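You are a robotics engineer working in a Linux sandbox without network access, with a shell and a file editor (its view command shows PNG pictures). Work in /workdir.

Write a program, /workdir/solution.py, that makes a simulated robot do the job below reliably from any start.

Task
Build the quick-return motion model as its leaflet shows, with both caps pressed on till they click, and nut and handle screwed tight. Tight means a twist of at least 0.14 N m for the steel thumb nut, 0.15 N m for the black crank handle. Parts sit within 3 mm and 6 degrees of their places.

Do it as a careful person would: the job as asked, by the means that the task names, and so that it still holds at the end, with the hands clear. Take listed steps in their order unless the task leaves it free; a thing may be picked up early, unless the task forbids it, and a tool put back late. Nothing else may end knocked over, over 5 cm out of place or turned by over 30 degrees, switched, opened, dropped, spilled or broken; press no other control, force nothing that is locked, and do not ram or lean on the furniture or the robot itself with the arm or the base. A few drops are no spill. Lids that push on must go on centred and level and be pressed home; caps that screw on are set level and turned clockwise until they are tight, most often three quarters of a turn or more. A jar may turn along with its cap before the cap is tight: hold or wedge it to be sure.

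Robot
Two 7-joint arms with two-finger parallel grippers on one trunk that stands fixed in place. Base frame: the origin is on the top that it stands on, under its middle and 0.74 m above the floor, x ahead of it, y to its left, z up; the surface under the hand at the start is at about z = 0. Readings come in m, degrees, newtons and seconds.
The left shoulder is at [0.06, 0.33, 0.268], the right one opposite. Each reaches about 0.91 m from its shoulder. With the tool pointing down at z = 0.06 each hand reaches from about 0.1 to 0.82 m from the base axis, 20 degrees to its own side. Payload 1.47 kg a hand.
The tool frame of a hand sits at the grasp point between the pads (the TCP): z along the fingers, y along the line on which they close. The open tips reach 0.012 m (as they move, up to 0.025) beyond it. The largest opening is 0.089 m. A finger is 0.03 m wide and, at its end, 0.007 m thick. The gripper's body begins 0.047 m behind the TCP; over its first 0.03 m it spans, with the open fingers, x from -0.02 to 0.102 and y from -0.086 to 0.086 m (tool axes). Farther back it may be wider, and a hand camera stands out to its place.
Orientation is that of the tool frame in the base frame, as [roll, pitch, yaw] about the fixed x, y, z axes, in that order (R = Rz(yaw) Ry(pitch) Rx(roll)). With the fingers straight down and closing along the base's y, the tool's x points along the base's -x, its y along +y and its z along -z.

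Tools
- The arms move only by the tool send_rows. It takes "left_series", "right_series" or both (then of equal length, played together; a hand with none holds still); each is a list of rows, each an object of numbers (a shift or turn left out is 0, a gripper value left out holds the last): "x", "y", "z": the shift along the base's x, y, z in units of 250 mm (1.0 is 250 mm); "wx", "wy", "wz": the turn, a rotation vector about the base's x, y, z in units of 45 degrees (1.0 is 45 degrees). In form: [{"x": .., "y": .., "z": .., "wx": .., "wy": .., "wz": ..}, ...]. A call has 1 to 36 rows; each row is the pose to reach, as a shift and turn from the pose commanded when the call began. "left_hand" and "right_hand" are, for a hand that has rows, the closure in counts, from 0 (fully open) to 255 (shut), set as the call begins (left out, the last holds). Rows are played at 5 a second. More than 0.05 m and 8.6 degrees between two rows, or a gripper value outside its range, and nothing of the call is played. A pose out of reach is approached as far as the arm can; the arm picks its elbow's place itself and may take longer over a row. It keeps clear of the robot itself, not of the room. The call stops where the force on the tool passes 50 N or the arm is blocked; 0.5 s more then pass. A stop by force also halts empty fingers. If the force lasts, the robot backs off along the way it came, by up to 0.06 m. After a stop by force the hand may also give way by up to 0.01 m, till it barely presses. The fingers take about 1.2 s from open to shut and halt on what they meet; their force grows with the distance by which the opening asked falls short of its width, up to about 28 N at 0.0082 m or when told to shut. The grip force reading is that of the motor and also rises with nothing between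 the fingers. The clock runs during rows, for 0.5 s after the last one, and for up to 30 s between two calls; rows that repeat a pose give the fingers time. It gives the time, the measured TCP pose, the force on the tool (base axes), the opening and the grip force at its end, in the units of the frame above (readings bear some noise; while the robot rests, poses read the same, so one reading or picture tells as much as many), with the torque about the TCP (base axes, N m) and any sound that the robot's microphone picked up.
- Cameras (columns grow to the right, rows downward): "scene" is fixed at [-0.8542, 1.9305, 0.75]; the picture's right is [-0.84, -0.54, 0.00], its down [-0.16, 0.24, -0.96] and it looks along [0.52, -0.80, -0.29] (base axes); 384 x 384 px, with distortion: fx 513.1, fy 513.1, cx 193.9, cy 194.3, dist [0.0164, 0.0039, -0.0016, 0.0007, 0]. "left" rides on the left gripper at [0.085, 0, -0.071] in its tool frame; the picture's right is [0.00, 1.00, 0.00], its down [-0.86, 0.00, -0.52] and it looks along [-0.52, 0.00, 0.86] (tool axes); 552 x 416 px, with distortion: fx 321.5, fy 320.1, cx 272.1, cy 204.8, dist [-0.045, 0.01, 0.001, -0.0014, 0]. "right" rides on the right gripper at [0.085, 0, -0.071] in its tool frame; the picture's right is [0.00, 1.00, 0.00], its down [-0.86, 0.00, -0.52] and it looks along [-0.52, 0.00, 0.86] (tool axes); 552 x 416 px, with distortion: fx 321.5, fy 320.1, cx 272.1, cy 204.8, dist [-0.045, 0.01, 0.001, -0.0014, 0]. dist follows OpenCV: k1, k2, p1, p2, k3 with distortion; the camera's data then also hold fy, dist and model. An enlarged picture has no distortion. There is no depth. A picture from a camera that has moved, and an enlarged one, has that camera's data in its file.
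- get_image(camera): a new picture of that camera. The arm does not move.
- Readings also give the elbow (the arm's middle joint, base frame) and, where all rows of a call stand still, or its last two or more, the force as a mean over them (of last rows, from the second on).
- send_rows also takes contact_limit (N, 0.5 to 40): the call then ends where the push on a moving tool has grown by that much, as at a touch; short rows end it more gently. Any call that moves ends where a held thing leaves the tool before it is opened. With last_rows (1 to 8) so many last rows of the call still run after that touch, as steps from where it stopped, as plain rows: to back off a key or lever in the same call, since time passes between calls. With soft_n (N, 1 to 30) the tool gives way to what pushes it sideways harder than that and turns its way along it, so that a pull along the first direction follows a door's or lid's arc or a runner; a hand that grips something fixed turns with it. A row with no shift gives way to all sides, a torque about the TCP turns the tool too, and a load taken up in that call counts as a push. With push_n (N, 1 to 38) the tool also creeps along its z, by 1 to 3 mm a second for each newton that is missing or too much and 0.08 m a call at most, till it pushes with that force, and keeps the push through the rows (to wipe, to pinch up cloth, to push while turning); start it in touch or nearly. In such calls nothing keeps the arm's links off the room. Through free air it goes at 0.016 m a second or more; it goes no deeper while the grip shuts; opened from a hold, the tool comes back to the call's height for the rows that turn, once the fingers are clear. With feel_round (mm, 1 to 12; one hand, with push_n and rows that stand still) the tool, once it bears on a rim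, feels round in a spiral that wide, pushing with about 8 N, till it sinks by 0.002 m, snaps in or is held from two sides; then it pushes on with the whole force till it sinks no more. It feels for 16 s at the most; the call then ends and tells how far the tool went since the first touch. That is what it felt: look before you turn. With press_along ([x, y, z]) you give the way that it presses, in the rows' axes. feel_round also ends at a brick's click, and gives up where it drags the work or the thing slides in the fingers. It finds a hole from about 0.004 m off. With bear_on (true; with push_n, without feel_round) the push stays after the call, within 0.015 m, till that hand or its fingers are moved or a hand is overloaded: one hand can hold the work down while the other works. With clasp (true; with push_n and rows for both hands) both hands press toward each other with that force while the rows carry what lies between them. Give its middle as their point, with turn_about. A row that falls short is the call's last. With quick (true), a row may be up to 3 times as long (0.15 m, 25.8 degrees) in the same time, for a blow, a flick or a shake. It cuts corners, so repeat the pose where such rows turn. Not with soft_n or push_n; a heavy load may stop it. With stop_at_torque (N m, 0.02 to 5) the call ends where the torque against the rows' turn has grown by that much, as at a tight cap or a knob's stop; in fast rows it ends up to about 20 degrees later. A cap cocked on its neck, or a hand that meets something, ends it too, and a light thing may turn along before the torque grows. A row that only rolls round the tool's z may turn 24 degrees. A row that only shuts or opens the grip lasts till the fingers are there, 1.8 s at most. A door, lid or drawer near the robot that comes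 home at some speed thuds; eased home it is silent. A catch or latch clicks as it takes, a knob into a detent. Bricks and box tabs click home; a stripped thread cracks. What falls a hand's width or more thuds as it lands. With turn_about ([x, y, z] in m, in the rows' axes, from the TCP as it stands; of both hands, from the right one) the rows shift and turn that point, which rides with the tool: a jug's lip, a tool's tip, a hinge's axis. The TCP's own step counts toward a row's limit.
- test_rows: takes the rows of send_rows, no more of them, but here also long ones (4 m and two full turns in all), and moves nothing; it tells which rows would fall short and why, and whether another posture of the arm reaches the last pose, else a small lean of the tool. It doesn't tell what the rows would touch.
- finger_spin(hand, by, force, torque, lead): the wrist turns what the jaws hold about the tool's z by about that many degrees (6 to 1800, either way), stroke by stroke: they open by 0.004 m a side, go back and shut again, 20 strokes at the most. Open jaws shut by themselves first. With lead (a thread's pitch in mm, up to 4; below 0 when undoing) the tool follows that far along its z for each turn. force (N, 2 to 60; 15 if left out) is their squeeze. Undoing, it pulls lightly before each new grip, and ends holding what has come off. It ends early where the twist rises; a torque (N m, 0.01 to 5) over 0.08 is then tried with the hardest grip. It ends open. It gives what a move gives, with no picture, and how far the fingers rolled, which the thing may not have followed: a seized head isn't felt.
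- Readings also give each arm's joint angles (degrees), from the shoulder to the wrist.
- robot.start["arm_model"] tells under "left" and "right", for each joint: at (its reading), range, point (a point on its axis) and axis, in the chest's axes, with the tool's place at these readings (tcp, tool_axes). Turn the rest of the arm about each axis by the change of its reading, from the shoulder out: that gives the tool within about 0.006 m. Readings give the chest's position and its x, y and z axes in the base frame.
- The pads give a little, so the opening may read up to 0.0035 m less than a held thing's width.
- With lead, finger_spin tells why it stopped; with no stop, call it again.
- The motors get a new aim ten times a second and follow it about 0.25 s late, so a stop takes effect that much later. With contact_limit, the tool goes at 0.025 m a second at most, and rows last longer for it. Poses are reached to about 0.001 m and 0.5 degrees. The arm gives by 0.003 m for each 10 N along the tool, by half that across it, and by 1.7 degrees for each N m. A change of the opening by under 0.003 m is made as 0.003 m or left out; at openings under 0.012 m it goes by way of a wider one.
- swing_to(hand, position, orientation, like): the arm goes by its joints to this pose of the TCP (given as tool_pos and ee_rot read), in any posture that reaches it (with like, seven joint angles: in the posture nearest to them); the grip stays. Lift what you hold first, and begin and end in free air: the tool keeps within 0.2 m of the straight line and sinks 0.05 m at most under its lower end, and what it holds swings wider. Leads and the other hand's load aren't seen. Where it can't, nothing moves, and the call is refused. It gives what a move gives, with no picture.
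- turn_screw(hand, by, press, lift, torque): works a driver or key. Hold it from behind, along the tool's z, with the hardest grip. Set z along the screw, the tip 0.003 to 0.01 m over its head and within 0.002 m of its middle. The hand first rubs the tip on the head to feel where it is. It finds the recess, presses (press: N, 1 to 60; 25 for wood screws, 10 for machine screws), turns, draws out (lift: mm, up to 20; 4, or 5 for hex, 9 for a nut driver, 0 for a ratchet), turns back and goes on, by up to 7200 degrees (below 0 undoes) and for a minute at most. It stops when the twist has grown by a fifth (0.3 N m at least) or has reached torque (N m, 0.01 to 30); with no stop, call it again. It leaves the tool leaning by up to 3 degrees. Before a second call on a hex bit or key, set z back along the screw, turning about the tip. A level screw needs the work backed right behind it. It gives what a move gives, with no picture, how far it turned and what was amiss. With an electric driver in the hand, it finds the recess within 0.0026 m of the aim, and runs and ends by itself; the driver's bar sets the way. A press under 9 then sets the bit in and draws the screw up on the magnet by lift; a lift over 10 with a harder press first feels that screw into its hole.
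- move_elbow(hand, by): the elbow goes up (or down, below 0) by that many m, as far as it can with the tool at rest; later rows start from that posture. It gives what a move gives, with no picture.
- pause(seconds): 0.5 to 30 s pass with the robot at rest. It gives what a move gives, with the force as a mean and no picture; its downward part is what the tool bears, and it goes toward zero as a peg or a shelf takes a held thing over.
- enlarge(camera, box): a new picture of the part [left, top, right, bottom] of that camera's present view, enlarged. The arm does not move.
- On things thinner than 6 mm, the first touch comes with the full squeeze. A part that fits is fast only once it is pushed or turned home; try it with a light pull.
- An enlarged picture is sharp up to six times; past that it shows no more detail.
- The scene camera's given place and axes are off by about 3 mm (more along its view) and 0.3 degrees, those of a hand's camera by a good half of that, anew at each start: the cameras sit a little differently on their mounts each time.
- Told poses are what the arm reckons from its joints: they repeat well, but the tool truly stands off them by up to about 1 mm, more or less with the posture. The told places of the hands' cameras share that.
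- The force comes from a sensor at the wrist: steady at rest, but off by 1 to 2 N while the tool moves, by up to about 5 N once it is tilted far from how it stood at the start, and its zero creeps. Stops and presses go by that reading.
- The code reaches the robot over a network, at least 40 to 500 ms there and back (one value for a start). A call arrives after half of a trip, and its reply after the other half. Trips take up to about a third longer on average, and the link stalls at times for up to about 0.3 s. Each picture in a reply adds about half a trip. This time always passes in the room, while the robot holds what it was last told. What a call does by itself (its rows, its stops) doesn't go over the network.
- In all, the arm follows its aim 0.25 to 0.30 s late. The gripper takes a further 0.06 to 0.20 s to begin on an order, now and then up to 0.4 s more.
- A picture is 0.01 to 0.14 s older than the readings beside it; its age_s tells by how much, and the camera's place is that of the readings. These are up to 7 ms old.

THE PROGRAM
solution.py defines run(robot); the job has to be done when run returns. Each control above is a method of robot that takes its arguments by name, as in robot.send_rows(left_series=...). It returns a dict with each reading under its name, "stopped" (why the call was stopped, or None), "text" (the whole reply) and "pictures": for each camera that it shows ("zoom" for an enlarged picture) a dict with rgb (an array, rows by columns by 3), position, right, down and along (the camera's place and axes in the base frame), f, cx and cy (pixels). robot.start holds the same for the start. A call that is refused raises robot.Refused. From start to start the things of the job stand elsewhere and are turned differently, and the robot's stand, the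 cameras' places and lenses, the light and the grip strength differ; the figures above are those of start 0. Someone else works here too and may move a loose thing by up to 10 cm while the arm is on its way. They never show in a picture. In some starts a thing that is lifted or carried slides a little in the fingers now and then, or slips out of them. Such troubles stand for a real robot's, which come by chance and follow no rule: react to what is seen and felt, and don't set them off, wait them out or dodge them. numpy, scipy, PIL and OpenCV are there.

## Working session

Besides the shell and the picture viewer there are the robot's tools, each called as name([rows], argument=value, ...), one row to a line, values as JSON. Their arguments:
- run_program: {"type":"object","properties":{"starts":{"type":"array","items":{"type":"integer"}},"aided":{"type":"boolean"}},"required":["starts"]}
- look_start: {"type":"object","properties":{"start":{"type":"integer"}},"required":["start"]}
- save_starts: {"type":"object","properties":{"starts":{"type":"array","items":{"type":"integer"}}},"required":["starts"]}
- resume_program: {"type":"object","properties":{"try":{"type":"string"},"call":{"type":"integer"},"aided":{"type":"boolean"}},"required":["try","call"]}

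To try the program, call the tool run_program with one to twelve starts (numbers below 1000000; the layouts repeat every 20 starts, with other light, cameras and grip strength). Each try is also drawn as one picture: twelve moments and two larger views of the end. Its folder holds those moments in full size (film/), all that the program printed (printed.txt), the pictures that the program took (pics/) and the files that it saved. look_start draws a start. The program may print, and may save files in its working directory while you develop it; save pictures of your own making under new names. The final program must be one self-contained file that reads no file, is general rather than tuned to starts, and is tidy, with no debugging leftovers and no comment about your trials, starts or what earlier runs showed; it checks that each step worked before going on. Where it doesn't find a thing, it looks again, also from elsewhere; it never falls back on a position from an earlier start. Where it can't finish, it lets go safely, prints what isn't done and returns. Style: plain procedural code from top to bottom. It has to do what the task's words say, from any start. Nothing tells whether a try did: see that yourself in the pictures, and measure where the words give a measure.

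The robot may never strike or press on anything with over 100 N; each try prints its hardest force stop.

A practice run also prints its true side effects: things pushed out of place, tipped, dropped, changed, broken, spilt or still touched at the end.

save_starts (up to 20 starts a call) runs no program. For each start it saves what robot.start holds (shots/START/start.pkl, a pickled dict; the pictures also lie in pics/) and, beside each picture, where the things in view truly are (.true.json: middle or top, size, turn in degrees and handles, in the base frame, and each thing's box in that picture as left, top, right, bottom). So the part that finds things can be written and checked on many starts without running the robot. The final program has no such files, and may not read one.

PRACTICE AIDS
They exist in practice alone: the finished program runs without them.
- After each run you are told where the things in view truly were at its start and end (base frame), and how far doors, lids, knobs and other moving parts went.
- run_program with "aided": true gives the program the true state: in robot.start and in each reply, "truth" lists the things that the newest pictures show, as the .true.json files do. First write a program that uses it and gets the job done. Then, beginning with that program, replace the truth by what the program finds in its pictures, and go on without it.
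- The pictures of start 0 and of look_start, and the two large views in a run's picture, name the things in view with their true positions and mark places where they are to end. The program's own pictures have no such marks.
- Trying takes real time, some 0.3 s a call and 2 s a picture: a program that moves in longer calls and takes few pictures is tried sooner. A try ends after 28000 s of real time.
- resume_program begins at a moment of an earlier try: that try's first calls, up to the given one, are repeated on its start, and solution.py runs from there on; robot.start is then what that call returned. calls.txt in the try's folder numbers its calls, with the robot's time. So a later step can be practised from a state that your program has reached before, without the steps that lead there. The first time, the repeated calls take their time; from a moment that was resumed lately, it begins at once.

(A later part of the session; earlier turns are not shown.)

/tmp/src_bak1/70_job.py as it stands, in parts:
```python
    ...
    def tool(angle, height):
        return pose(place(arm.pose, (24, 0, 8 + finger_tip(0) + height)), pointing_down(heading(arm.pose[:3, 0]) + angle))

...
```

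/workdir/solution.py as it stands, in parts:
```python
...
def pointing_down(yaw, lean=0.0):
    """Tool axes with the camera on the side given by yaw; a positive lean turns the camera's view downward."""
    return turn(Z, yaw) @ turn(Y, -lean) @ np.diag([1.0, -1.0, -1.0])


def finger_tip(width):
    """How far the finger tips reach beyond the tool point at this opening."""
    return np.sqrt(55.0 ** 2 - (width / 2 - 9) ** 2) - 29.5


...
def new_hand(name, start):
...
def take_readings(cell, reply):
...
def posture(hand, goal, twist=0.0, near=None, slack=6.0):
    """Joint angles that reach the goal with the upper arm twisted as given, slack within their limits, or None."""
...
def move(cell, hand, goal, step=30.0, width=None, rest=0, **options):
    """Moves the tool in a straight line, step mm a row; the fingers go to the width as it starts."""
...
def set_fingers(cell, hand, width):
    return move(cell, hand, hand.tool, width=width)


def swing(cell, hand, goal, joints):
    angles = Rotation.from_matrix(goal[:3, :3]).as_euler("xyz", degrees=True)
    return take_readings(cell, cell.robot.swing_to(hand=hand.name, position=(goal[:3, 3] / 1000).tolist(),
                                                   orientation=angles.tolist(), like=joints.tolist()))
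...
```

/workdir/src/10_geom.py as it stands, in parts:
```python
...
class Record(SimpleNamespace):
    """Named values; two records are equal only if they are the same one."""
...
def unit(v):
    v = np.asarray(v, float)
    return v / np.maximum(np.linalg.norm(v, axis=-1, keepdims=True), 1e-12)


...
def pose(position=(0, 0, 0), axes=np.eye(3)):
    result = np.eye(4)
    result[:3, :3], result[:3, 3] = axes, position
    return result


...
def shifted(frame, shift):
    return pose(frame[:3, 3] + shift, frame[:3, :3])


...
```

```bash
cd /workdir; cat src/20_parts*; cat dev/t_log.py; cat dev/build.sh
```

```text
# ---------------------------------------------------------------- the kit

BOARD_TOP, TRAY_TOP = 16.0, 8.0
AXLE, PIVOT, TIMING_HOLE = np.array([-30.0, 32.0]), np.array([-130.0, 32.0]), np.array([-30.0, -1.0])
CRANK, ARM_LENGTH, LINK_LENGTH = 22.0, 205.0, 75.0
RAM_TRACK, RAIL_TRACKS, RAIL_MIDDLE, ARROW_PLACE = 84.0, (64.5, 103.5), -36.0, (136.0, -36.0)
WHEEL_LEVEL, ARM_LEVEL, LINK_LEVEL = 19.0, 37.0, 46.0


def stud(bottom, shoulder, top, at):
    return solid(None, [(4, bottom), (4, shoulder - 0.5), (3.5, shoulder), (3, shoulder + 0.01), (3, top - 1), (2, top)],
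                 "steel", at, (1, 1))


def polar(radius, angle, centre=(0, 0)):
    return arc(centre, radius, angle, angle, 1)[0]


def board_bodies():
    rail_pegs = [(x, RAIL_MIDDLE + y) for x in RAIL_TRACKS for y in (-48, 48)]
    arrow_pegs = [np.add(ARROW_PLACE, (0, y)) for y in (-22, 22)] + [polar(64, a, AXLE) for a in (-125, -80)]
    return [solid(rectangle(316, 212, 4), [(0, 0), (0, BOARD_TOP - 0.6), (-0.6, BOARD_TOP)], "white"),
            solid(None, [(12, BOARD_TOP), (12, WHEEL_LEVEL)], "black", AXLE, (1, 1)), peg(4, WHEEL_LEVEL, 35, AXLE),
            solid(None, [(13, BOARD_TOP), (13, ARM_LEVEL - 0.3), (12.7, ARM_LEVEL)], "black", PIVOT, (1, 1)),
            stud(ARM_LEVEL, 46, 56, PIVOT),
            solid(None, [(3.15, 6), (3.15, BOARD_TOP - 0.3), (3.45, BOARD_TOP)], None, TIMING_HOLE, (1, 1), True),
            *[peg(3, BOARD_TOP, 28, at) for at in rail_pegs], *[peg(2.5, BOARD_TOP, 25, at) for at in arrow_pegs]]


def wheel_bodies():
    return [solid(None, bevelled(0, 8, 0.4, 44), "blue"),
            solid(rectangle(46, 24, 12), [(0, 8), (0, 17.7), (-0.3, 18)], "blue", (CRANK / 2, 0), (1, 1)),
            stud(18, 28, 38, (CRANK, 0)), bore(4.25, 0, 18), bore(3.25, 0, 8, (-33, 0))]


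def arm_bodies():
    half = np.vstack([arc((ARM_LENGTH, 0), 10, 0, 90, 7), arc((134, 9.5), 8, 3.6, 90, 6),
                      arc((66, 9.5), 8, 90, 176.4, 6), arc((0, 0), 10, 90, 180, 7)])
    return [solid(np.vstack([half, half[-2:0:-1] * (1, -1)]), bevelled(0, 8, 0.4), "yellow"),
            peg(3, 8, 23, (ARM_LENGTH, 0)), bore(4.25, 0, 8, bevel=0.4),
            solid(rectangle(68.4, 20.8), bevelled(0, 8, -0.4), None, (100.2, 0), hole=True)]


def block_bodies():
    lower = [(-1.1, 0), (-0.85, 0.25), (-0.85, 1.15), (-0.5, 1.16), (0, 1.65)]
    return [solid(rectangle(20, 20), lower + [(grow, 10 - z) for grow, z in lower[::-1]], "brass"), bore(4.28, 0, 10)]


def double_arrow_bodies():
    half = np.array([(54, 0), (32, 14), (32, 6.5), (-32, 6.5), (-32, 14)])
    return [solid(np.vstack([half, -half]), bevelled(0, 12, 0.3), "red"), *[bore(2.8, 0, 12, (x, 0)) for x in (-22, 22)]]


def curved_arrow_bodies():
    outline = np.vstack([arc((0, 0), 70.5, -135, -68.7, 16), polar(78.2, -68.7), polar(66.3, -47.3), polar(49.8, -68.7),
                         arc((0, 0), 57.5, -68.7, -135, 16)])
    return [solid(outline, bevelled(0, 12, 0.3), "red"), *[bore(2.8, 0, 12, polar(64, a)) for a in (-125, -80)]]


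def faces(width, length, bottom, top, at=(0, 0), angle=0.0, cost=0.0, roll=0.0):
    """Two opposite faces that the fingers can take; they run along the x axis of the frame."""
    spots = np.meshgrid(np.linspace(-length / 2, length / 2, 7), [0], np.linspace(-0.45, 0.45, 9) * (top - bottom))
    return Record(frame=pose((*at, (bottom + top) / 2), turn(Z, angle) @ turn(X, roll)), width=width, length=length,
                  cost=cost, spots=np.reshape(spots, (3, -1)).T)


def round_faces(radius, bottom, top):
    return [faces(2 * radius, 0, bottom, top, angle=angle) for angle in range(0, 180, 15)]


def kind(name, bodies, step, grips=(), spins=1, flips=False, rests=((X, 0),), twins=(), fixed=False):
    """A kind of thing. spins: in how many ways it looks the same when turned about z (0 for a round thing);
    flips: it is the same upside down; rests: the turns that lay it on a side on which it can rest;
    twins: the turns, with shifts along x, after which it has nearly the same outline."""
    model = shape(bodies, step)
    turns = [turn(Z, 360 / (spins or 24) * i) for i in range(spins or 24)]
    turns += [turn(X, 180) @ rotation for rotation in turns if flips]
    points = np.vstack([model.edge[model.crease], model.skin])
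    slab = np.array([model.bounds[0], (*model.bounds[1, :2], bodies[0].profile[-1, 1])]) if model.radius > 150 else None
    if slab is not None:
        points = points[(points[:, 2] > slab[1, 2] + 0.1) | (np.arange(len(points)) < model.crease.sum())]
    cloud = points[np.unique(np.floor(points / 1.6), axis=0, return_index=True)[1]]
    return Record(name=name, model=model, grips=grips, spins=spins, flips=flips, fixed=fixed, slab=slab, cloud=cloud,
                  rests=[turn(*rest) for rest in rests], grasps=None,
                  twins=[shifted(turned_about(np.eye(4), model.centre, turn(axis, angle)), x * X) for axis, angle, x in twins],
                  alike=[turned_about(np.eye(4), model.centre * flips, rotation) for rotation in turns])


FACE_OR_SIDE, EITHER_FACE, ANY_WAY = ((X, 0), (X, 90)), ((X, 0), (X, 180)), ((X, 0), (X, 90), (X, 180))
BOARD = kind("motion board", board_bodies(), 1.5, fixed=True)
TRAY = kind("parts board", [solid(rectangle(260, 320), [(0, 0), (0, TRAY_TOP - 0.8), (-0.8, TRAY_TOP)], "sky")], 3.0, spins=2, fixed=True)
REST = kind("wooden rest", [solid(rectangle(28, 8), [(0, 0), (0, 10)], "wood")], 1.0, spins=2, fixed=True)
HOLDER = kind("pin holder", [solid(None, [(8, 0), (8, 19)], "wood"), bore(3.5, 0, 19)], 1.0, spins=0, fixed=True)
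TRAY_FITTINGS = ([(HOLDER, (92, -1.7)), (REST, (-87.3, 73.3)), (REST, (-87.3, -76.7))],
                 [(REST, (78, -62)), (REST, (78, -108))])
LEAFLET_WIDTH, LEAFLET_LEAN = 420.0, 27.0
WHEEL = kind("crank wheel", wheel_bodies(), 1.5, [faces(24, 22, 8, 18, (CRANK / 2, 0))], rests=EITHER_FACE)
PIN = kind("timing pin", [solid(None, [(8, 19), (8, 34), (7, 35)], "orange"),
                          solid(None, [(1.8, 0), (3, 1.2), (3, 19)], "steel", ends=(-1, -1))],
           0.7, round_faces(8, 19, 34), spins=0, rests=ANY_WAY)
ARM = kind("slotted arm", arm_bodies(), 1.5,
           [faces(35, 28, 0, 8, (x, 0), cost=cost) for x, cost in ((100, 0), (84, 0.1), (116, 0.2))]
           + [faces(20, 28, 0, 8, (x, 0), cost=cost) for x, cost in ((38, 0.6), (162, 0.9))],
           rests=EITHER_FACE, twins=[(Z, 180, 0), (Z, 180, 4.6), (Z, 180, -4.6), (Z, 0, 4.6), (Z, 0, -4.6)])
BLOCK = kind("slide block", block_bodies(), 0.7, [faces(20, 19, 1.5, 8.5, angle=a) for a in (0, 90)],
             spins=4, flips=True, rests=FACE_OR_SIDE)
RAIL = kind("guide rail", [solid(rectangle(128, 12, 1), bevelled(0, 14, 0.5), "steel"),
                           *[bore(3.2, 0, 14, (x, 0), 0.5) for x in (-48, 48)]],
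            1.0, [faces(12, 28, 0, 14, (x, 0), cost=abs(x) / 40) for x in (0, -18, 18, -36, 36)]
            + [faces(14, 28, 1, 13, (x, 0), roll=90) for x in (-48, 48)],
            spins=2, flips=True, rests=FACE_OR_SIDE, twins=[(X, 90, 0)])
RAM = kind("ram", [solid(rectangle(44, 26), [(-0.3, 0), (0, 0.3), (0, 29.2), (-0.8, 30)], "green"), peg(3, 30, 44)],
           1.0, [faces(26, 28, 14, 29), faces(44, 25, 14, 29, angle=90, cost=0.3)], spins=2,
           rests=((X, 0), (X, 90), (Y, 90)))
LINK = kind("link", [solid(rectangle(93, 18, 9), bevelled(0, 6, 0.4), "black"),
                     *[bore(3.3, 0, 6, (x, 0), 0.4) for x in (-LINK_LENGTH / 2, LINK_LENGTH / 2)]],
            1.0, [faces(18, 28, 0, 6, (x, 0), cost=abs(x) / 20) for x in (0, -4, 4, -14, 14)], spins=2, flips=True)
CAP = kind("push cap", [solid(None, [(7.5, 0), (8, 0.5), (8, 11.5), (6.5, 13)], "white"),
                        solid(None, [(3.7, 0), (3.1, 0.6), (3.1, 9)], None, ends=(-1, -1), hole=True)],
           0.7, round_faces(8, 0.5, 11.5), spins=0, rests=ANY_WAY, twins=[(X, 180, 0)])
NUT = kind("thumb nut", [solid(None, bevelled(3, 13, 0.3, 10.7), "steel"),
                         solid(None, [(7, 0), (7.5, 0.5), (7.5, 3)], "steel", ends=(-1, -1)), bore(3.3, 0, 13, bevel=0.7)],
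           0.7, round_faces(10.7, 3, 13), spins=0, rests=ANY_WAY, twins=[(X, 180, 0)])
HANDLE = kind("crank handle", [solid(None, [(12.6, 0), (12.9, 0.3), (12.9, 10.8), (12.4, 11.1), (12.4, 19), (9.4, 22)],
                                     "black"),
                               solid(None, [(3.9, 0), (3.3, 0.6), (3.3, 12)], None, ends=(-1, -1), hole=True)],
              0.7, round_faces(12.9, 0.5, 19), spins=0, rests=ANY_WAY, twins=[(X, 180, 0)])
DOUBLE_ARROW = kind("double arrow", double_arrow_bodies(), 1.0,
                    [faces(13, 28, 0, 12, (x, 0), cost=abs(x) / 30) for x in (0, -8, 8, -14, 14)]
                    + [faces(13, 10, 0, 12, (x, 0), cost=1.5) for x in (-21, -17, 17, 21)], spins=2, flips=True)
CURVED_ARROW = kind("curved arrow", curved_arrow_bodies(), 1.0,
                    [faces(14.6, 28, 0, 12, polar(63.2, a), a + 90, abs(a + 100) / 40) for a in range(-120, -85, 5)],
                    rests=EITHER_FACE)



# ---- dev only
import pickle,time,sys,os,traceback
np.set_printoptions(precision=1,suppress=True,linewidth=200)
DEV=Record(n=0,calls=0,truth={},cell=None,t=0.0,pics=0,stop=None,depth=0,only=None)
TN={'motion board':BOARD,'parts board':TRAY,'blue crank wheel':WHEEL,'orange timing pin':PIN,'yellow slotted arm':ARM,'brass slide block':BLOCK,'guide rail':RAIL,'green ram':RAM,'black link':LINK,'curved red arrow':CURVED_ARROW,'double red arrow':DOUBLE_ARROW,'white push cap':CAP,'steel thumb nut':NUT,'black crank handle':HANDLE}
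KINDS={k.name:k for k in list(TN.values())+[REST,HOLDER]}
LOG=open('log.txt','w',buffering=1)
def say(*a): print('%4d %4.0f'%(DEV.calls,DEV.t),*a,file=LOG)
class Spy:
    def __init__(s,r): s.r=r; s.start=r.start; s.Refused=r.Refused
    def __getattr__(s,n):
        f=getattr(s.r,n)
        def g(**k):
            try: r=f(**k)
            except s.Refused as e: DEV.calls+=1; say('   REFUSED',n,str(e)[:200]); raise
            DEV.calls+=1; DEV.t=r.get('time',DEV.t); DEV.last=r
            if 'truth' in r:
                ts=r['truth']; DEV.truth=ts['things'] if isinstance(ts,dict) else ts
            extra={x:r[x] for x in r if x.split('_')[0] not in ('left','right','chest') and 'joints allow' not in x and x not in ('time','text','pictures','truth','stopped','chest position','chest axes','head pan, tilt')}
            if 'hardest press of base, trunk or arm so far' in extra and getattr(DEV,'hp',0)==(extra['hardest press of base, trunk or arm so far'],extra.get('stops so far')): extra.pop('hardest press of base, trunk or arm so far'); extra.pop('stops so far',0)
            else: DEV.hp=(extra.get('hardest press of base, trunk or arm so far'),extra.get('stops so far'))
            if (r.get('stopped') or extra or n=='finger_spin' or 'push_n' in k) and n!='enlarge':
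                h=k.get('hand') or ('left' if 'left_series' in k else 'right')
                say('   .',n,{x:v for x,v in k.items() if 'series' not in x and x not in ('like','position','orientation','press_along')},'|',(r.get('stopped') or '').replace('the force on the tool changed by as much as was asked','TOUCH').split('; the commanded')[0].replace('stopped in ','')[:160],{x:str(v)[:200] for x,v in extra.items() if not x.startswith('stopped')},'z %.1f'%(r[h+'_tool_pos'][2]*1000),'F',r[h+'_contact_force'],'M',r[h+'_moment'],'w %.1f'%(r[h+'_gripper_width']*1000),'yaw',r[h+'_ee_rot'][2],r[h+'_joint angles'] if any('leant' in x for x in r) else '')
                if n=='finger_spin': say('     ',[l for l in r['text'].split('\n') if not l.startswith(('left_','right_','chest','time','head'))])
            return r
        return g
def true_err(kind,frame):
    p=place(frame,kind.model.centre); tr=[t for t in DEV.truth if TN.get(t['name']) is kind]
    if not tr: return 'tilt %.0f'%tilt_of(frame)
    t=min(tr,key=lambda t:np.linalg.norm(np.array(t['centre'])*1000-p))
    return 'err %s tilt %.0f/%s'%(p-np.array(t['centre'])*1000,tilt_of(frame),t.get('tilt'))
def snap(name,views,items,others=()):
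    ims=[]
    for v in views:
        k=min(1.5,620/v.rgb.shape[1]); im=cv2.resize(np.clip(v.rgb[:,:,::-1].astype(np.float32)*(0.75+0.25*v.free[...,None]),0,255).astype(np.uint8),None,fx=k,fy=k,interpolation=cv2.INTER_AREA)
        for m,T in items:
            i,o=edges_in_view(m,T,v,others,3000); px=(project(v,place(T,m.edge[i]))[0]+.5)*k-.5
            for p,q in zip(px,o): cv2.circle(im,(int(p[0]*16),int(p[1]*16)),11,(0,0,255) if q else (0,255,0),-1,cv2.LINE_AA,4)
        ims.append(im)
    if ims:
        H=max(i.shape[0] for i in ims); cv2.imwrite('s%04d_%s.jpg'%(DEV.calls,name.replace(' ','_')),np.hstack([cv2.copyMakeBorder(i,0,H-i.shape[0],0,4,0) for i in ims]))
def keep(name,views,**k):
    pickle.dump(dict(views=[dict(jpg=cv2.imencode('.png',np.clip(v.rgb.astype(np.float32)*0.7,0,255).astype(np.uint8))[1],camera=v.camera,focal=v.focal,centre=v.centre,free=cv2.imencode('.png',v.free)[1],distance=v.distance) for v in views],truth=DEV.truth,**k),open('k%04d_%s.pkl'%(DEV.calls,name.replace(' ','_')),'wb'))
def state_of(cell): return [(t.kind.name,None if t.pose is None else t.pose.copy(),t.placed) for t in cell.things]
def wrap(name):
    def deco(w):
        f=globals()[name]; globals()[name]=lambda *a,**k:w(f,*a,**k)
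    return deco
@wrap('photograph')
def _(f,*a):
    v=f(*a); DEV.views=getattr(DEV,'views',[])[-1:]+[v]; return v
@wrap('support')
def _(f,*a):
    DEV.fit=f(*a); return DEV.fit
@wrap('take_stock')
def _(f,cell):
    t=time.process_time(); r=f(cell); say('stock',r,'cpu %.0f'%(time.process_time()-t),'board',cell.board.pose[:3,3],'%.1f'%heading(cell.board.pose[:3,0]),'leaf',cell.leaflet[:2,3],[h.mount[:3,3]-LENS for h in cell.hands])
    return r
@wrap('find_leaflet')
def _(f,views,*a):
    keep('survey',views); return f(views,*a)
@wrap('inspect')
def _(f,cell,thing):
    t=time.process_time(); st=state_of(cell); r=f(cell,thing); fit=support(thing.kind.model,thing.pose,DEV.views)
    say(' inspect',thing.kind.name,r,middle_of(thing),'s%.2f'%fit.score,true_err(thing.kind,thing.pose),'cpu %.1f'%(time.process_time()-t))
    snap('insp_'+thing.kind.name,DEV.views,[(thing.kind.model,thing.pose)]); keep('insp_'+thing.kind.name,DEV.views,state=st,index=cell.things.index(thing),pose=thing.pose); return r
@wrap('plan_pick')
def _(f,cell,thing,seat):
    t=time.process_time(); p=f(cell,thing,seat)
    say(' plan',None if p is None else '%s cost %.2f open +%d pitch %.0f lean %.0f yaw %.0f at %s'%(p.hand.name,p.cost,p.opening-p.width,lean_of(p.frame),lean_of(thing.pose@p.frame),heading((thing.pose@p.frame)[:3,0]),place(p.frame,(0,0,finger_tip(p.width)))),'cpu %.1f'%(time.process_time()-t)); return p
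@wrap('grip')
def _(f,cell,thing,plan):
    r=f(cell,thing,plan); say(' grip',r,'w %.1f/%.1f'%(plan.hand.width,plan.width)); return r
@wrap('measure_load')
def _(f,cell,hand):
    old=getattr(hand,'in_hand',None); t=time.process_time(); r=f(cell,hand)
    if True:
        k=hand.load.kind; v=DEV.views[-1]
        say('  load e%.2f'%support(k.model,hand.in_hand,[v]).edges,'d',(place(hand.in_hand,k.model.centre)-place(old,k.model.centre)).round(2).tolist(),Rotation.from_matrix(hand.in_hand[:3,:3]@old[:3,:3].T).as_rotvec(degrees=True),true_err(k,hand.tool@hand.in_hand),'cpu %.1f'%(time.process_time()-t))
        snap('load_'+k.name,[v],[(k.model,hand.in_hand)]); keep('load_'+k.name,[v],kind=k.name,old=old,pose=hand.in_hand,width=hand.width,tool=hand.tool)
    else: say('  LOST')
    return r
@wrap('refit_assembly')
def _(f,cell,bases,views):
    old={t:t.pose for t in [cell.board]+bases}; t0=time.process_time(); st=state_of(cell); r=f(cell,bases,views); pl=[(t.kind.model,t.pose) for t in cell.things if t.placed]
    say('  seat',r,*['%s e%.2f d%s'%(t.kind.name[-5:],support(t.kind.model,t.pose,views,[o for o in pl if o[1] is not t.pose]).edges,middle_of(t)-place(old[t],t.kind.model.centre)) for t in old],'cpu %.1f'%(time.process_time()-t0))
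    snap('seat',views,[(t.kind.model,t.pose) for t in old],pl); keep('seat',views,state=st,bases=[cell.things.index(b) for b in bases]); return r
@wrap('advance')
def _(f,cell,hand,*a):
    r=f(cell,hand,*a); say('  advance left %.1f'%r,'F',hand.force,'off',(hand.tool[:2,3]-a[0][:2,3]).round(2).tolist()); return r
@wrap('travel')
def _(f,cell,hand,goal,*a):
    n=len(hand.shunned); r=f(cell,hand,goal,*a)
    if not r and len(hand.shunned)>n: say('  TRAVEL FAILED',hand.name,hand.tool[:3,3],'->',goal[:3,3],'lean %.0f yaw %.0f'%(lean_of(goal),heading(goal[:3,0])))
    return r
@wrap('check_seated')
def _(f,cell,hand,thing,seat):
    r=f(cell,hand,thing,seat); say(' seated',r,'e%.2f'%DEV.fit.edges,'d',middle_of(thing)-place(seat.pose,thing.kind.model.centre),'truth vs seat',true_err(thing.kind,seat.pose))
    snap('seated_'+thing.kind.name,DEV.views,[(thing.kind.model,thing.pose)]); keep('seated_'+thing.kind.name,DEV.views,state=state_of(cell),index=cell.things.index(thing),seat=seat.pose); return r
@wrap('put_down')
def _(f,cell,hand):
    r=f(cell,hand); say(' put_down',r,hand.tool[:3,3],'lean %.0f'%lean_of(hand.tool)); return r
@wrap('slide_on')
def _(f,cell,hand,seat,tool):
    r=f(cell,hand,seat,tool); say('  slide_on',r,'short',seat.short,'height %.1f'%(hand.tool[2,3]-tool[2,3]-seat.short),'goal z %.1f'%tool[2,3],true_err(hand.load.kind,seat.pose)); return r
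def checkpoint(cell,name):
    pickle.dump(dict(things=state_of(cell),cell={k:v for k,v in vars(cell).items() if k not in ('robot','hands','things','board')},hands=[{k:v for k,v in vars(h).items() if k!='load'} for h in cell.hands],calls=DEV.calls),open(name,'wb'))
def restore(cell,name):
    d=pickle.load(open(name,'rb')); vars(cell).update(d['cell']); DEV.calls=d['calls']
    cell.things=[Record(kind=KINDS[n],pose=p,placed=q) for n,p,q in d['things']]; cell.board=[t for t in cell.things if t.kind is BOARD][0]
    for h,v in zip(cell.hands,d['hands']): vars(h).update(v)
@wrap('fit_part')
def _(f,cell,kind,number):
    if len(placed(cell,kind))>number: return True
    if DEV.only is not None and kind not in DEV.only: return DEV.stop is None
    checkpoint(cell,'c%04d.pkl'%DEV.calls); say('STEP',kind.name,number); r=f(cell,kind,number)
    if not r: say('FAILED',kind.name)
    return r and kind is not DEV.stop
if os.path.exists('/workdir/dev/conf.py'): exec(open('/workdir/dev/conf.py').read())
@wrap('run')
def _(f,robot):
    robot=Spy(robot); t=time.time()
    if getattr(DEV,'resume',None):
        st=robot.start; robot.start=dict(pickle.load(open('/workdir/shots/0/start.pkl','rb')),**{k:v for k,v in st.items() if k!='pictures'})
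        globals()['take_stock']=lambda cell:(restore(cell,DEV.resume),take_readings(cell,st),True)[-1]
    try: f(robot)
    except Exception: say(traceback.format_exc()); print('CRASH')
    say('END real %.0f cpu %.0f rss %d'%(time.time()-t,time.process_time(),__import__('resource').getrusage(0).ru_maxrss/1000))
@wrap('adjust')
def _(f,cell,hand,goal):
    r=f(cell,hand,goal); say('  adjust',r,'res',(hand.tool[:3,3]-goal[:3,3]).round(2).tolist(),'%.2f'%turn_size(hand.tool[:3,:3]@goal[:3,:3].T)); return r
@wrap('press_on')
def _(f,cell,hand,seat):
    r=f(cell,hand,seat); say('  press_on',r,'height %.1f'%(hand.tool[2,3]-finger_tip(0)-seat.pose[2,3]-13)); return r
@wrap('steady_arm')
def _(f,cell,hand,seat):
    r=f(cell,hand,seat); hand=other_hand(cell,hand); say('  steady',r,hand.name,'height %.1f'%(hand.tool[2,3]-finger_tip(0)-placed(cell,ARM)[0].pose[2,3]-8),hand.force); return r
@wrap('true_pose')
def _(f,cell,thing,frame,views):
    r=f(cell,thing,frame,views); say('  true_pose e%.2f'%r[1],'d',place(r[0],thing.kind.model.centre)-place(frame,thing.kind.model.centre),Rotation.from_matrix(r[0][:3,:3]@frame[:3,:3].T).as_rotvec(degrees=True),true_err(thing.kind,r[0]),'arm',[t.get('tilt') for t in DEV.truth if 'slotted' in t['name']]); return r
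@wrap('screw_on')
def _(f,cell,hand,*a):
    z=hand.tool[2,3]; r=f(cell,hand,*a); say('  screw_on',r,'sank %.1f'%(z-hand.tool[2,3])); return r
for nm in ('clear_after_slip','hand_over','shove','find_board_again','locate'):
    @wrap(nm)
    def _(f,*a,nm=nm):
        r=f(*a)
        if nm!='locate' or not r: say(' '+nm.upper(),r)
        return r
#!/bin/bash
cd /workdir; cat src/*.py "$@" > solution.py; python3 -m py_compile solution.py && wc -l solution.py
```

```bash
cd /workdir; cat > dev/x_press.py <<'E'

def run(robot):
    cell = Record(robot=robot, heard="", hands=[new_hand(n, robot.start) for n in ("left", "right")])
    take_readings(cell, robot.start)
    np.set_printoptions(precision=1, suppress=True)
    for hand, spots in zip(cell.hands, ([(220, 170, 0), (360, 170, 60)], [(360, -70, 0), (350, 20, -60)])):
        home = hand.tool
        set_fingers(cell, hand, 0)
        for x, y, yaw in spots:
            goal = pose((x, y, 16 + finger_tip(0)), pointing_down(yaw))
            up = shifted(goal, 100 * Z)
            swing(cell, hand, up, posture(hand, up))
            inward = unit((hand.points[0] - goal[:3, 3]) * (1, 1, 0))
            side = np.cross(Z, inward)
            def show(tag, r):
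                f = hand.force - f0
                d = hand.tool[:3, 3] - goal[:3, 3]
                print(' ', tag, 'F in %.1f side %.1f z %.1f' % (f @ inward, f @ side, f[2]), 'd in %.2f side %.2f z %.2f' % (d @ inward, d @ side, d[2]), (r['stopped'] or '')[:60])
            print(hand.name, x, y, hand.joints)
            for tilt, extra in ((0, {}), (0, dict(soft_n=1.5)), (15, {}), (30, {})):
                move(cell, hand, shifted(goal, 8 * Z), 10, rest=2)
                f0 = hand.force
                r = move(cell, hand, shifted(goal, -3 * Z), 1, contact_limit=4); show('touch', r)
                way = (-Z * np.cos(np.radians(tilt)) + inward * np.sin(np.radians(tilt))).tolist()
                try:
                    for force, rows in ((12, 8), (25, 8)):
                        r = move(cell, hand, hand.tool, rest=rows - 1, push_n=force, press_along=way, **extra); show('tilt %d %s %d' % (tilt, extra, force), r)
                    r = move(cell, hand, hand.tool, rest=7, push_n=35, press_along=way, bear_on=True, **extra); show('bear 35', r)
                    if tilt == 0 and not extra:
                        r = take_readings(cell, robot.pause(seconds=1)); show('pause', r)
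                        r = move(cell, hand, shifted(hand.tool, inward * 1.0), 1, rest=7, push_n=35, press_along=way, bear_on=True); show('in 1mm', r)
                except robot.Refused as e:
                    print('refused', e)
                move(cell, hand, shifted(hand.tool, 12 * Z), 4)
            move(cell, hand, up, 20)
        swing(cell, hand, home, posture(hand, home))
E
cat src/10* src/20* src/40* dev/x_press.py > solution.py; python3 -m py_compile solution.py; head -30 src/10_geom.py
```

```text
"""Builds the quick-return motion model. Lengths are in mm, angles in degrees, poses are 4 x 4 matrices."""
import bisect
import functools
import itertools
from types import SimpleNamespace

import cv2
import numpy as np
from scipy.spatial import cKDTree
from scipy.spatial.transform import Rotation

X, Y, Z = np.eye(3)
CROSSES = np.cross(np.eye(3)[:, None], np.eye(3)).transpose(0, 2, 1)


class Record(SimpleNamespace):
    """Named values; two records are equal only if they are the same one."""
    __eq__, __ne__, __hash__ = object.__eq__, object.__ne__, object.__hash__


# ---------------------------------------------------------------- poses

def unit(v):
    v = np.asarray(v, float)
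    return v / np.maximum(np.linalg.norm(v, axis=-1, keepdims=True), 1e-12)


def cross_matrix(vectors):
    """The matrices that take the cross product with the vectors."""
    return np.tensordot(vectors, CROSSES, 1)
```

run_program(starts=[1], aided=true)

```text
start 1: the program crashed; ended at 122 s after 57 calls; force stops 1, the hardest at 50 N; side effects: none; picture: runs/030_start1/film.png
truly, at the start (base frame, m): motion board middle [0.281, 0.054, 0.028], turned -87.0 degrees; blue crank wheel middle [0.206, 0.369, 0.027], turned -8.0 degrees; orange timing pin middle [0.359, 0.287, 0.026], turned -138.0 degrees; yellow slotted arm middle [0.457, 0.437, 0.02], turned -28.0 degrees; brass slide block middle [0.29, 0.29, 0.013], turned -7.0 degrees; guide rail middle [0.343, -0.209, 0.015], turned 11.0 degrees; guide rail middle [0.487, -0.375, 0.006], turned -93.0 degrees; green ram middle [0.474, -0.255, 0.03], turned -89.0 degrees; black link middle [0.225, -0.346, 0.021], turned -4.0 degrees; curved red arrow middle [0.257, -0.189, 0.014], turned -135.0 degrees; double red arrow middle [0.345, -0.363, 0.014], turned -173.0 degrees; white push cap middle [0.226, 0.234, 0.007], turned -50.0 degrees; white push cap middle [0.478, 0.393, 0.015], turned 177.0 degrees; steel thumb nut middle [0.428, 0.36, 0.015], turned 112.0 degrees; black crank handle middle [0.333, 0.384, 0.019], turned 106.0 degrees; motion model leaflet middle [0.624, 0.04, 0.133], turned -90.0 degrees
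truly, at the end (base frame, m): motion board middle [0.281, 0.054, 0.028], turned -87.0 degrees; yellow slotted arm middle [0.457, 0.437, 0.02], turned -28.0 degrees; guide rail middle [0.343, -0.209, 0.015], turned 11.0 degrees; guide rail middle [0.487, -0.375, 0.006], turned -93.0 degrees; green ram middle [0.474, -0.255, 0.03], turned -89.0 degrees; black link middle [0.225, -0.346, 0.021], turned -4.0 degrees; curved red arrow middle [0.257, -0.189, 0.014], turned -135.0 degrees; double red arrow middle [0.345, -0.363, 0.014], turned -173.0 degrees; white push cap middle [0.478, 0.393, 0.015], turned 177.0 degrees; steel thumb nut middle [0.428, 0.36, 0.015], turned 112.0 degrees; black crank handle middle [0.333, 0.384, 0.019], turned 106.0 degrees; parts board middle [0.323, 0.41, 0.014], turned -81.0 degrees; motion model leaflet middle [0.624, 0.04, 0.133], turned -90.0 degrees; parts board middle [0.315, -0.274, 0.009], turned -94.0 degrees
6 
  touch F in 0.2 side -0.2 z 0.6 d in 0.49 side -0.21 z 0.44 stopped in row 9 (left hand): the force on the tool changed 
  tilt 30 {} 12 F in 1.5 side -3.7 z 16.2 d in 0.49 side -0.07 z 0.34 
  tilt 30 {} 25 F in 3.2 side -3.2 z 30.6 d in 0.57 side -0.14 z 0.34 
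  bear 35 F in 3.2 side 0.9 z 42.9 d in 0.71 side -0.14 z 0.34 
left 360 170 [ 28.2 -18.   -0.2 150.7  -0.2  47.2  88.3]
  touch F in -0.2 side -0.1 z 0.5 d in 0.18 side -0.13 z 0.24 stopped in row 10 (left hand): the force on the tool changed
  tilt 0 {} 12 F in 4.4 side -0.0 z 10.7 d in -0.13 side -0.18 z 0.24 
  tilt 0 {} 25 F in 10.4 side 1.0 z 23.7 d in -0.36 side 0.04 z 0.34 
  bear 35 F in 12.9 side 1.3 z 33.1 d in -0.58 side 0.03 z 0.34 
  pause F in 13.1 side 1.0 z 34.1 d in -0.94 side 0.06 z 0.34 
  in 1mm F in 11.0 side 1.8 z 34.2 d in -1.57 side 0.18 z 0.34 
  touch F in 0.4 side 0.1 z 0.3 d in 1.06 side 0.34 z 0.34 stopped in row 9 (left hand): the force on the tool changed 
  tilt 0 {'soft_n': 1.5} 12 F in 1.8 side 0.7 z 13.1 d in 1.06 side 0.34 z 0.34 
  tilt 0 {'soft_n': 1.5} 25 F in 1.5 side -1.0 z 24.7 d in 0.98 side 0.29 z 0.34 
  bear 35 F in 2.1 side 2.4 z 36.2 d in 0.84 side 0.34 z 0.34 
  touch F in -0.2 side -0.0 z 0.4 d in 2.74 side -0.47 z 0.34 stopped in row 6 (left hand): the force on the tool changed 
  tilt 15 {} 12 F in 1.7 side 0.7 z 11.2 d in 2.88 side -0.51 z 0.24 
  tilt 15 {} 25 F in 9.5 side 1.5 z 32.8 d in 2.65 side -0.51 z 0.24 
  bear 35 F in 1.1 side 0.3 z 2.8 d in 2.83 side -0.42 z 0.24 stopped in row 8 (left hand): the force on the tool passed i
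  touch F in -0.3 side -0.5 z 0.4 d in 0.09 side -0.18 z 0.54 stopped in row 11 (left hand): the force on the tool changed
  tilt 30 {} 12 F in 0.3 side 1.5 z 14.5 d in 0.36 side -0.04 z 0.44 
  tilt 30 {} 25 F in -0.3 side 0.8 z 27.3 d in 0.54 side 0.06 z 0.34 
  bear 35 F in 1.4 side 1.9 z 39.8 d in 0.67 side 0.02 z 0.34 
Traceback (most recent call last):
  File "solution.py", line 611, in run
    swing(cell, hand, home, posture(hand, home))
    ~~~~~^^^^^^^^^^^^^^^^^^^^^^^^^^^^^^^^^^^^^^^
  File "solution.py", line 575, in swing
    orientation=angles.tolist(), like=joints.tolist()))
                                      ^^^^^^^^^^^^^
AttributeError: 'NoneType' object has no attribute 'tolist'
```

```bash
cd /workdir; cat runs/030_start1/printed.txt | head -22
```

```text
left 220 170 [ 43.8 -47.7   1.4 169.8   1.1  57.7  44.3]
  touch F in 0.1 side 0.1 z 0.1 d in -0.07 side -0.07 z -0.06 stopped in row 11 (left hand): the force on the tool changed
  tilt 0 {} 12 F in 5.1 side 0.4 z 10.5 d in -0.28 side 0.00 z -0.06 
  tilt 0 {} 25 F in 9.7 side 0.8 z 23.2 d in -0.49 side 0.07 z -0.06 
  bear 35 F in 15.6 side 0.7 z 33.0 d in -0.99 side 0.42 z 0.14 
  pause F in 16.8 side 2.6 z 35.2 d in -1.13 side 0.42 z 0.14 
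  in 1mm F in 15.3 side 3.8 z 38.9 d in -1.41 side 0.57 z 0.14 
  touch F in 0.2 side -0.1 z 1.0 d in -0.07 side 0.07 z 0.24 stopped in row 12 (left hand): the force on the tool changed
  tilt 0 {'soft_n': 1.5} 12 F in 0.6 side 2.1 z 12.4 d in -0.07 side 0.07 z 0.24 
  tilt 0 {'soft_n': 1.5} 25 F in -0.6 side 4.1 z 23.4 d in -0.07 side 0.21 z 0.24 
  bear 35 F in 3.0 side 1.0 z 36.8 d in -0.21 side 0.21 z 0.24 
  touch F in 0.1 side 0.6 z 0.4 d in 1.98 side -0.14 z 0.04 stopped in row 8 (left hand): the force on the tool changed 
  tilt 15 {} 12 F in 6.4 side -0.1 z 16.1 d in 1.98 side -0.00 z -0.06 
  tilt 15 {} 25 F in 11.8 side -1.1 z 30.9 d in 1.84 side -0.00 z -0.06 
  bear 35 F in 14.1 side 2.7 z 39.8 d in 1.70 side 0.14 z -0.06 
  touch F in 0.2 side -0.2 z 0.6 d in 0.49 side -0.21 z 0.44 stopped in row 9 (left hand): the force on the tool changed 
  tilt 30 {} 12 F in 1.5 side -3.7 z 16.2 d in 0.49 side -0.07 z 0.34 
  tilt 30 {} 25 F in 3.2 side -3.2 z 30.6 d in 0.57 side -0.14 z 0.34 
  bear 35 F in 3.2 side 0.9 z 42.9 d in 0.71 side -0.14 z 0.34 
left 360 170 [ 28.2 -18.   -0.2 150.7  -0.2  47.2  88.3]
  touch F in -0.2 side -0.1 z 0.5 d in 0.18 side -0.13 z 0.24 stopped in row 10 (left hand): the force on the tool changed
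  tilt 0 {} 12 F in 4.4 side -0.0 z 10.7 d in -0.13 side -0.18 z 0.24 
```

```bash
cd /workdir; grep -n "REFUSED\|TRAVEL FAILED" runs/029_start*/log.txt | cut -c1-330 | head -40
```

```text
runs/029_start0/log.txt:62: 192  295    REFUSED swing_to it found no way there; nothing moved
runs/029_start0/log.txt:63: 194  299    REFUSED swing_to it found no way there; nothing moved
runs/029_start0/log.txt:64: 194  299   TRAVEL FAILED right [ 370.3 -150.2  260. ] -> [ 284.3 -183.8  128.4] lean 21 yaw -2
runs/029_start0/log.txt:107: 312  445    REFUSED swing_to it found no way there; nothing moved
runs/029_start0/log.txt:108: 314  448    REFUSED swing_to it found no way there; nothing moved
runs/029_start0/log.txt:109: 314  448   TRAVEL FAILED right [ 211.6 -155.4  215.6] -> [ 216.2 -174.4   90.6] lean 0 yaw -5
runs/029_start0/log.txt:113: 319  453    REFUSED swing_to it found no way there; nothing moved
runs/029_start0/log.txt:114: 321  457    REFUSED swing_to it found no way there; nothing moved
runs/029_start0/log.txt:115: 321  457   TRAVEL FAILED right [ 235.9 -179.4  216.5] -> [ 216.2 -174.    90.6] lean 0 yaw 85
runs/029_start1/log.txt:64: 194  276    REFUSED swing_to it found no way there; nothing moved
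runs/029_start1/log.txt:65: 196  280    REFUSED swing_to it found no way there; nothing moved
runs/029_start1/log.txt:66: 196  280   TRAVEL FAILED right [ 370.2 -149.9  260. ] -> [ 296.3 -203.1  130.1] lean 21 yaw -7
runs/029_start1/log.txt:274:1007 1333    REFUSED swing_to it found no way there; nothing moved
runs/029_start1/log.txt:275:1008 1333    REFUSED swing_to it found no way there; nothing moved
runs/029_start1/log.txt:284:1036 1407    REFUSED swing_to it found no way there; nothing moved
runs/029_start1/log.txt:285:1037 1407    REFUSED swing_to it found no way there; nothing moved
runs/029_start2/log.txt:168: 468  660    REFUSED swing_to it found no way there; nothing moved
runs/029_start2/log.txt:169: 469  660    REFUSED swing_to it found no way there; nothing moved
runs/029_start2/log.txt:170: 470  660    REFUSED swing_to it found no way there; nothing moved
runs/029_start2/log.txt:171: 471  660    REFUSED swing_to it found no way there; nothing moved
runs/029_start2/log.txt:223: 561  888    REFUSED swing_to it found no way there; nothing moved
runs/029_start2/log.txt:224: 563  891    REFUSED swing_to it found no way there; nothing moved
runs/029_start2/log.txt:225: 563  891   TRAVEL FAILED right [226.3 355.6 122.6] -> [226.2 355.7  79.7] lean 0 yaw 75
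runs/029_start2/log.txt:256: 618 1151    REFUSED swing_to it found no way there; nothing moved
runs/029_start2/log.txt:257: 620 1153    REFUSED swing_to it found no way there; nothing moved
runs/029_start2/log.txt:258: 621 1153    REFUSED swing_to it found no way there; nothing moved
runs/029_start2/log.txt:259: 623 1154    REFUSED swing_to it found no way there; nothing moved
runs/029_start2/log.txt:260: 624 1154    REFUSED swing_to it found no way there; nothing moved
runs/029_start2/log.txt:261: 626 1156    REFUSED swing_to it found no way there; nothing moved
runs/029_start2/log.txt:262: 626 1156   TRAVEL FAILED right [125.4  37.7 143. ] -> [125.3  37.6  72.4] lean 30 yaw 93
runs/029_start2/log.txt:263: 627 1156    REFUSED swing_to it found no way there; nothing moved
runs/029_start3/log.txt:13: 219  255    REFUSED swing_to it found no way there; nothing moved
runs/029_start3/log.txt:14: 221  268    REFUSED swing_to it found no way there; nothing moved
runs/029_start3/log.txt:15: 221  268   TRAVEL FAILED right [ 468.5 -240.3  386.7] -> [ 290.3 -166.1  130.4] lean 21 yaw 1
runs/029_start3/log.txt:135: 506  693    REFUSED swing_to it found no way there; nothing moved
runs/029_start8/log.txt:68: 225  354    REFUSED swing_to it found no way there; nothing moved
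runs/029_start8/log.txt:69: 227  360    REFUSED swing_to it found no way there; nothing moved
runs/029_start8/log.txt:70: 227  360   TRAVEL FAILED right [ 284.3 -266.2  215.8] -> [ 267.9 -253.9   80.8] lean 0 yaw -1
runs/029_start8/log.txt:74: 234  366    REFUSED swing_to it found no way there; nothing moved
runs/029_start8/log.txt:75: 236  372    REFUSED swing_to it found no way there; nothing moved
```

```bash
cd /workdir; cat src/60_grasp*
```

```text
# ---------------------------------------------------------------- choosing grasps

HOVER, RELEASE, SPARE = 45.0, 6.0, 20.0
BACK = pose((0, 0, -HOVER))
OPENINGS = ((18, 3.0, 0.0), (11, 1.5, 0.5), (7, 0.3, 1.3))


def tilt_of(frame):
    """How far a thing leans from upright."""
    return angle_between(frame[:3, 2], Z)


def lean_of(tool):
    """How far the tool leans from pointing down."""
    return 180 - tilt_of(tool)


def grasps_of(kind):
    """Ways to hold such a thing: the tool's poses in its frame, the widths between the pads and the costs."""
    if kind.grasps is None:
        sideways = (0,) if kind in (NUT, HANDLE) else (0, -5, 5, -9, 9)
        offsets = np.array(list(itertools.product(sideways, [0], (-2.5, -1, 0.5, 1.5, 2.5, 3.5, 4.5, 6, 8, 11, 14))))
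        frames, widths, costs = [], [], []
        for face, side, pitch in itertools.product(kind.grips, (0, 180), range(0, 360, 15)):
            axes = pointing_down(side, pitch)
            spots = (face.spots @ axes)[None] + offsets[:, None] * (1, 1, -1)
            cover = (ramp(np.abs(spots[..., 0]), 15.7, 13.7) * ramp(spots[..., 2], -0.7, -2.7)).mean(1)
            for offset, share in zip(offsets[cover > 0.25], cover[cover > 0.25]):
                frames.append(face.frame @ pose(axes @ (-offset[0], 0, offset[2] - finger_tip(face.width)), axes))
                widths.append(face.width)
                costs.append(face.cost + 2 * (1 - share) + abs(offset[0]) / 15 + abs(offset[2] - 7) / 30)
        kind.grasps = np.array(frames), np.array(widths), np.array(costs)
    return kind.grasps


def bearing_pose(cell, angle, height):
    """The pose of a hand whose shut fingers stand so high over the slotted arm, beside its pivot."""
    arm = next(thing for thing in cell.things if thing.kind is ARM)
    return pose(place(arm.pose, (24, 0, 8 + finger_tip(0) + height)), pointing_down(heading(arm.pose[:3, 0]) + angle))


def bearing_postures(cell, hand):
    """The joint angles with which the hand can bear on the slotted arm, by the angle that it makes with the arm."""
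    postures = {angle: reach(cell, hand, bearing_pose(cell, angle, 0), 0, stops=[(bearing_pose(cell, angle, HOVER), OPEN)])
                for angle in range(0, 360, 45)}
    return {angle: joints for angle, joints in postures.items() if joints is not None}


def steadying(hand, joints, helper, postures):
    """The angle of the helper's bearing posture that leaves most room for the hand's posture, or None."""
    gaps = {angle: arms_gap(hand, joints, helper, bearing) for angle, bearing in postures.items()}
    return max((angle for angle in gaps if gaps[angle] > APART + 12), default=None,
               key=lambda angle: min(gaps[angle], 90) - abs(postures[angle][6]) / 10)


def reach_checker(cell):
    """A test of whether a hand can work at a pose, which doesn't try poses close to one that it has turned down."""
    refused, bearings = set(), functools.cache(lambda helper: bearing_postures(cell, helper))

    def can_reach(hand, tool, width, seat=None):
        grain, helper = 25 if np.linalg.norm(tool[:2, 3]) > 200 else 4, other_hand(cell, hand)
        key = (hand.name, seat is None, *np.round(tool[:3, 3] / grain), *np.round(tool[:3, :2].ravel() * 8))
        if key not in refused:
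            stops = [(shifted(tool, HOVER * Z), width), (tool @ BACK, OPEN if seat is None else width)]
            joints = reach(cell, hand, tool, width, 7, 0 if seat is None else SPARE, stops)
            if joints is None or (seat is not None and seat.steadied and not helper.bearing
                                  and steadying(hand, joints, helper, bearings(helper)) is None):
                refused.add(key)
        return key not in refused

    return can_reach


def wrist_cost(hand, tool):
    """How awkward the tool's direction is for the arm."""
    outward = unit((tool[:3, 3] - hand.points[0]) * (1, 1, 0))
    far = np.linalg.norm(place(tool, (0, 0, -247)) - hand.points[0])
    return angle_between(tool[:3, 0] * (1, 1, 0), outward) / 250 + lean_of(tool) / 40 + max(far - 480, 0) / 300


def seating(hand, kind, in_hand, width, seat, around, can_reach):
    """The best way to bring a part that is held like this to its seat, or None.

    It tells how the part is turned (alike) and how far above the seat the fingers have to let go (short).
    """
    tools = [seat.pose @ alike @ inverse(in_hand) for alike in kind.alike]
    best = None
    for cost, number in sorted((wrist_cost(hand, tool), i) for i, tool in enumerate(tools) if lean_of(tool) < seat.lean):
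        if best is not None and best.cost < cost + 0.2:
            break
        short = bisect.bisect(range(seat.short + 1), False,
                              key=lambda rise: hand_gap(around, shifted(tools[number], rise * Z), width + RELEASE, 0.3) > 0.7)
        if short <= seat.short and (best is None or cost + 0.2 * short < best.cost) and \
                can_reach(hand, tools[number], width + RELEASE, seat):
            best = Record(cost=cost + 0.2 * short, alike=kind.alike[number], short=short)
    return best


def clutter_map(cell, things):
    """A tree of the points, seen from above, that are taken by the things, the leaflet and the robot's feet."""
    feet = [arc(hand.points[0], 110, 0, 360, 60) for hand in cell.hands] + [arc((0, 0), 100, 0, 360, 60)]
    leaflet = place(cell.leaflet, np.linspace(-1, 1, 80)[:, None] * cell.leaflet_reach * Y)
    return cKDTree(np.vstack([surroundings(things).points[:, :2], leaflet[:, :2], *feet]))


def free_spot(cell, thing):
    """The point on the table or a parts board, near the motion board, that has the most room for the thing."""
    others = [other for other in standing(cell) if other is not thing]
    points = np.array(list(itertools.product(range(230, 461, 10), cell.middle + np.arange(-430, 431, 10), [0])), float)
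    points[:, 2] = floor_under(others, points)
    room = clutter_map(cell, others).query(points[:, :2])[0] - (thing.kind.model.radius - 15)
    merit = np.minimum(room, 60) - np.abs(points[:, 1] - cell.middle) / 25 - np.abs(points[:, 0] - 370) / 15
    spans = np.array([np.linalg.norm((points - hand.points[0])[:, :2], axis=1) for hand in cell.hands])
    return points[np.argmax(merit - 1000 * ((points[:, 2] > TRAY_TOP) | (spans.max(0) > 720) | (spans.min(0) < 250)))]


def laying(hand, kind, in_hand, width, tilt, spot, around, can_reach):
    """The best way to put a part that is held like this down on the spot so that it comes to rest at the tilt."""
    outward, ways = unit((spot - hand.points[0]) * (1, 1, 0)), []
    for lean in range(-45, 66, 5):
        axes = pointing_down(0, lean) @ in_hand[:3, :3]
        off = abs(angle_between(axes[:, 2], Z) - tilt)
        if off < 26:
            tool = pose(-pointing_down(0, lean) @ place(in_hand, kind.model.centre), pointing_down(0, lean))
            part = place(tool @ in_hand, kind.cloud)[:, 2].min()
            fingers = place(tool, box_corners(hand_boxes(round(width))))[..., 2].min() + 1.6 * abs(np.sin(np.radians(2 * lean)))
            fall = max(0.0, part - fingers + 1)
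            for yaw in heading(outward) + np.arange(-150, 151, 30) if fall < 6 else ():
                turned = pose(spot + Z * (fall - part), turn(Z, yaw)) @ tool
                awkward = angle_between((turned @ in_hand)[:3, 2], -outward) / 120 if tilt else 0
                ways.append(Record(cost=off / 20 + fall / 3 + awkward + wrist_cost(hand, turned), tool=turned))
    return next((way for way in sorted(ways, key=lambda way: way.cost)[:25]
                 if hand_gap(around, shifted(way.tool, 4 * Z), width + 12, 2) > 1.5 and can_reach(hand, way.tool, width + 12)),
                None)


def offering(hand, kind, in_hand, width, can_reach):
    """The best way to hold a part out by one end, upright, for the other hand to take; or None."""
    if place(in_hand, kind.model.centre)[0] > -30:
        return None
    tools = [pose((x, 0, 200), turn(Z, yaw)) @ alike @ inverse(in_hand)
             for x in (380, 340) for yaw in (0, 20, -20, 40, -40) for alike in kind.alike]
    ways = [Record(cost=angle_between(tool[:3, 2], unit(tool[:3, 3] - hand.points[0]) - hand.outward * Y) / 60, tool=tool)
            for tool in tools]
    return next((way for way in sorted(ways, key=lambda way: way.cost)[:12] if can_reach(hand, way.tool, width)), None)


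def opening_for(thing, frame, width, around, tier):
    """Whether the hand can come in and close on the thing with the opening and the margin of the tier."""
    extra, margin, _ = OPENINGS[tier]
    own, tool = place(inverse(frame), thing.kind.cloud), thing.pose @ frame
    return (hand_gap(around, tool, width) > 1.2
            and all(hand_gap(around, tool @ pose((0, 0, -back)), width + extra, margin) > 1.2 for back in (0, 15, 35))
            and box_gaps(hand_boxes(round(width + 2)), own).min() > 0.2)


def choose_grasp(cell, thing, usable, purpose, can_reach):
    """The cheapest grasp among the usable ones; purpose(hand, in_hand, width) gives what comes of it, or None."""
    frames, widths, costs = grasps_of(thing.kind)
    tools = thing.pose @ frames
    numbers = np.flatnonzero(usable & (tools[:, 2, 2] < -0.35) & (np.abs(tools[:, 2, 1]) < 0.72))
    around = surroundings([other for other in standing(cell) if other is not thing], middle_of(thing))
    options = sorted((costs[i] + wrist_cost(hand, tools[i]), i, side) for i in numbers
                     for side, hand in enumerate(cell.hands)
                     if hand.load is None and not hand.bearing and np.linalg.norm(tools[i, :3, 3] - hand.points[0]) < 820)
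    best, least, sequels = None, 0.0, {}
    for cost, i, side in options:
        if best is not None and cost + least > best.cost - 0.1:
            break
        hand, in_hand = cell.hands[side], inverse(frames[i])
        key = (side, *np.round(in_hand[:3, 0 if thing.kind.spins else 2:].ravel(), 2))
        if sequels.get(key, True) is None or not opening_for(thing, frames[i], widths[i], around, len(OPENINGS) - 1):
            continue
        extra, _, penalty = next(OPENINGS[tier] for tier in range(len(OPENINGS))
                                 if opening_for(thing, frames[i], widths[i], around, tier))
        if (best is None or cost + penalty + least < best.cost) and can_reach(hand, tools[i], widths[i] + extra):
            sequel = sequels[key] = sequels.get(key) or purpose(hand, in_hand, widths[i])
            if sequel is not None and (best is None or cost + penalty + sequel.cost < best.cost):
                least = 0.5 * sequel.cost
                best = Record(cost=cost + penalty + sequel.cost, hand=hand, frame=frames[i], width=widths[i],
                              opening=widths[i] + extra)
    return best


def next_rest(kind, frame):
    """The tilt at which to put a part down that can't go to its seat as it lies."""
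    tilt = min(tilt_of(frame), 180 - tilt_of(frame)) if kind.flips else tilt_of(frame)
    return 90 if tilt > 125 or (kind is PIN and tilt > 45) else 0


def plan_pick(cell, thing, seat):
    """A grasp that lets the part go to its seat, or else be put down in a better way, or be handed over."""
    kind, can_reach = thing.kind, reach_checker(cell)
    others = [other for other in standing(cell) if other is not thing]
    frames, spot, tilt = grasps_of(kind)[0], free_spot(cell, thing), next_rest(kind, thing.pose)
    pitch = np.degrees(np.arccos(np.clip(np.abs(frames[:, 2, 2]) if kind.flips else -frames[:, 2, 2], -1, 1)))
    by_faces = np.abs(frames[:, 2, 1]) > 0.5
    at_seat, at_spot = surroundings(others, seat.pose[:3, 3]), surroundings(others, spot)
    for usable, purpose in (
            (pitch < seat.lean, lambda hand, *held: seating(hand, kind, *held, seat, at_seat, can_reach)),
            (~by_faces & (np.abs(pitch - tilt) < 91), lambda hand, *held: laying(hand, kind, *held, tilt, spot, at_spot, can_reach)),
            (by_faces, lambda hand, *held: offering(hand, kind, *held, can_reach))):
        plan = choose_grasp(cell, thing, usable, purpose, can_reach)
        if plan is not None:
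            return plan
    return None
```

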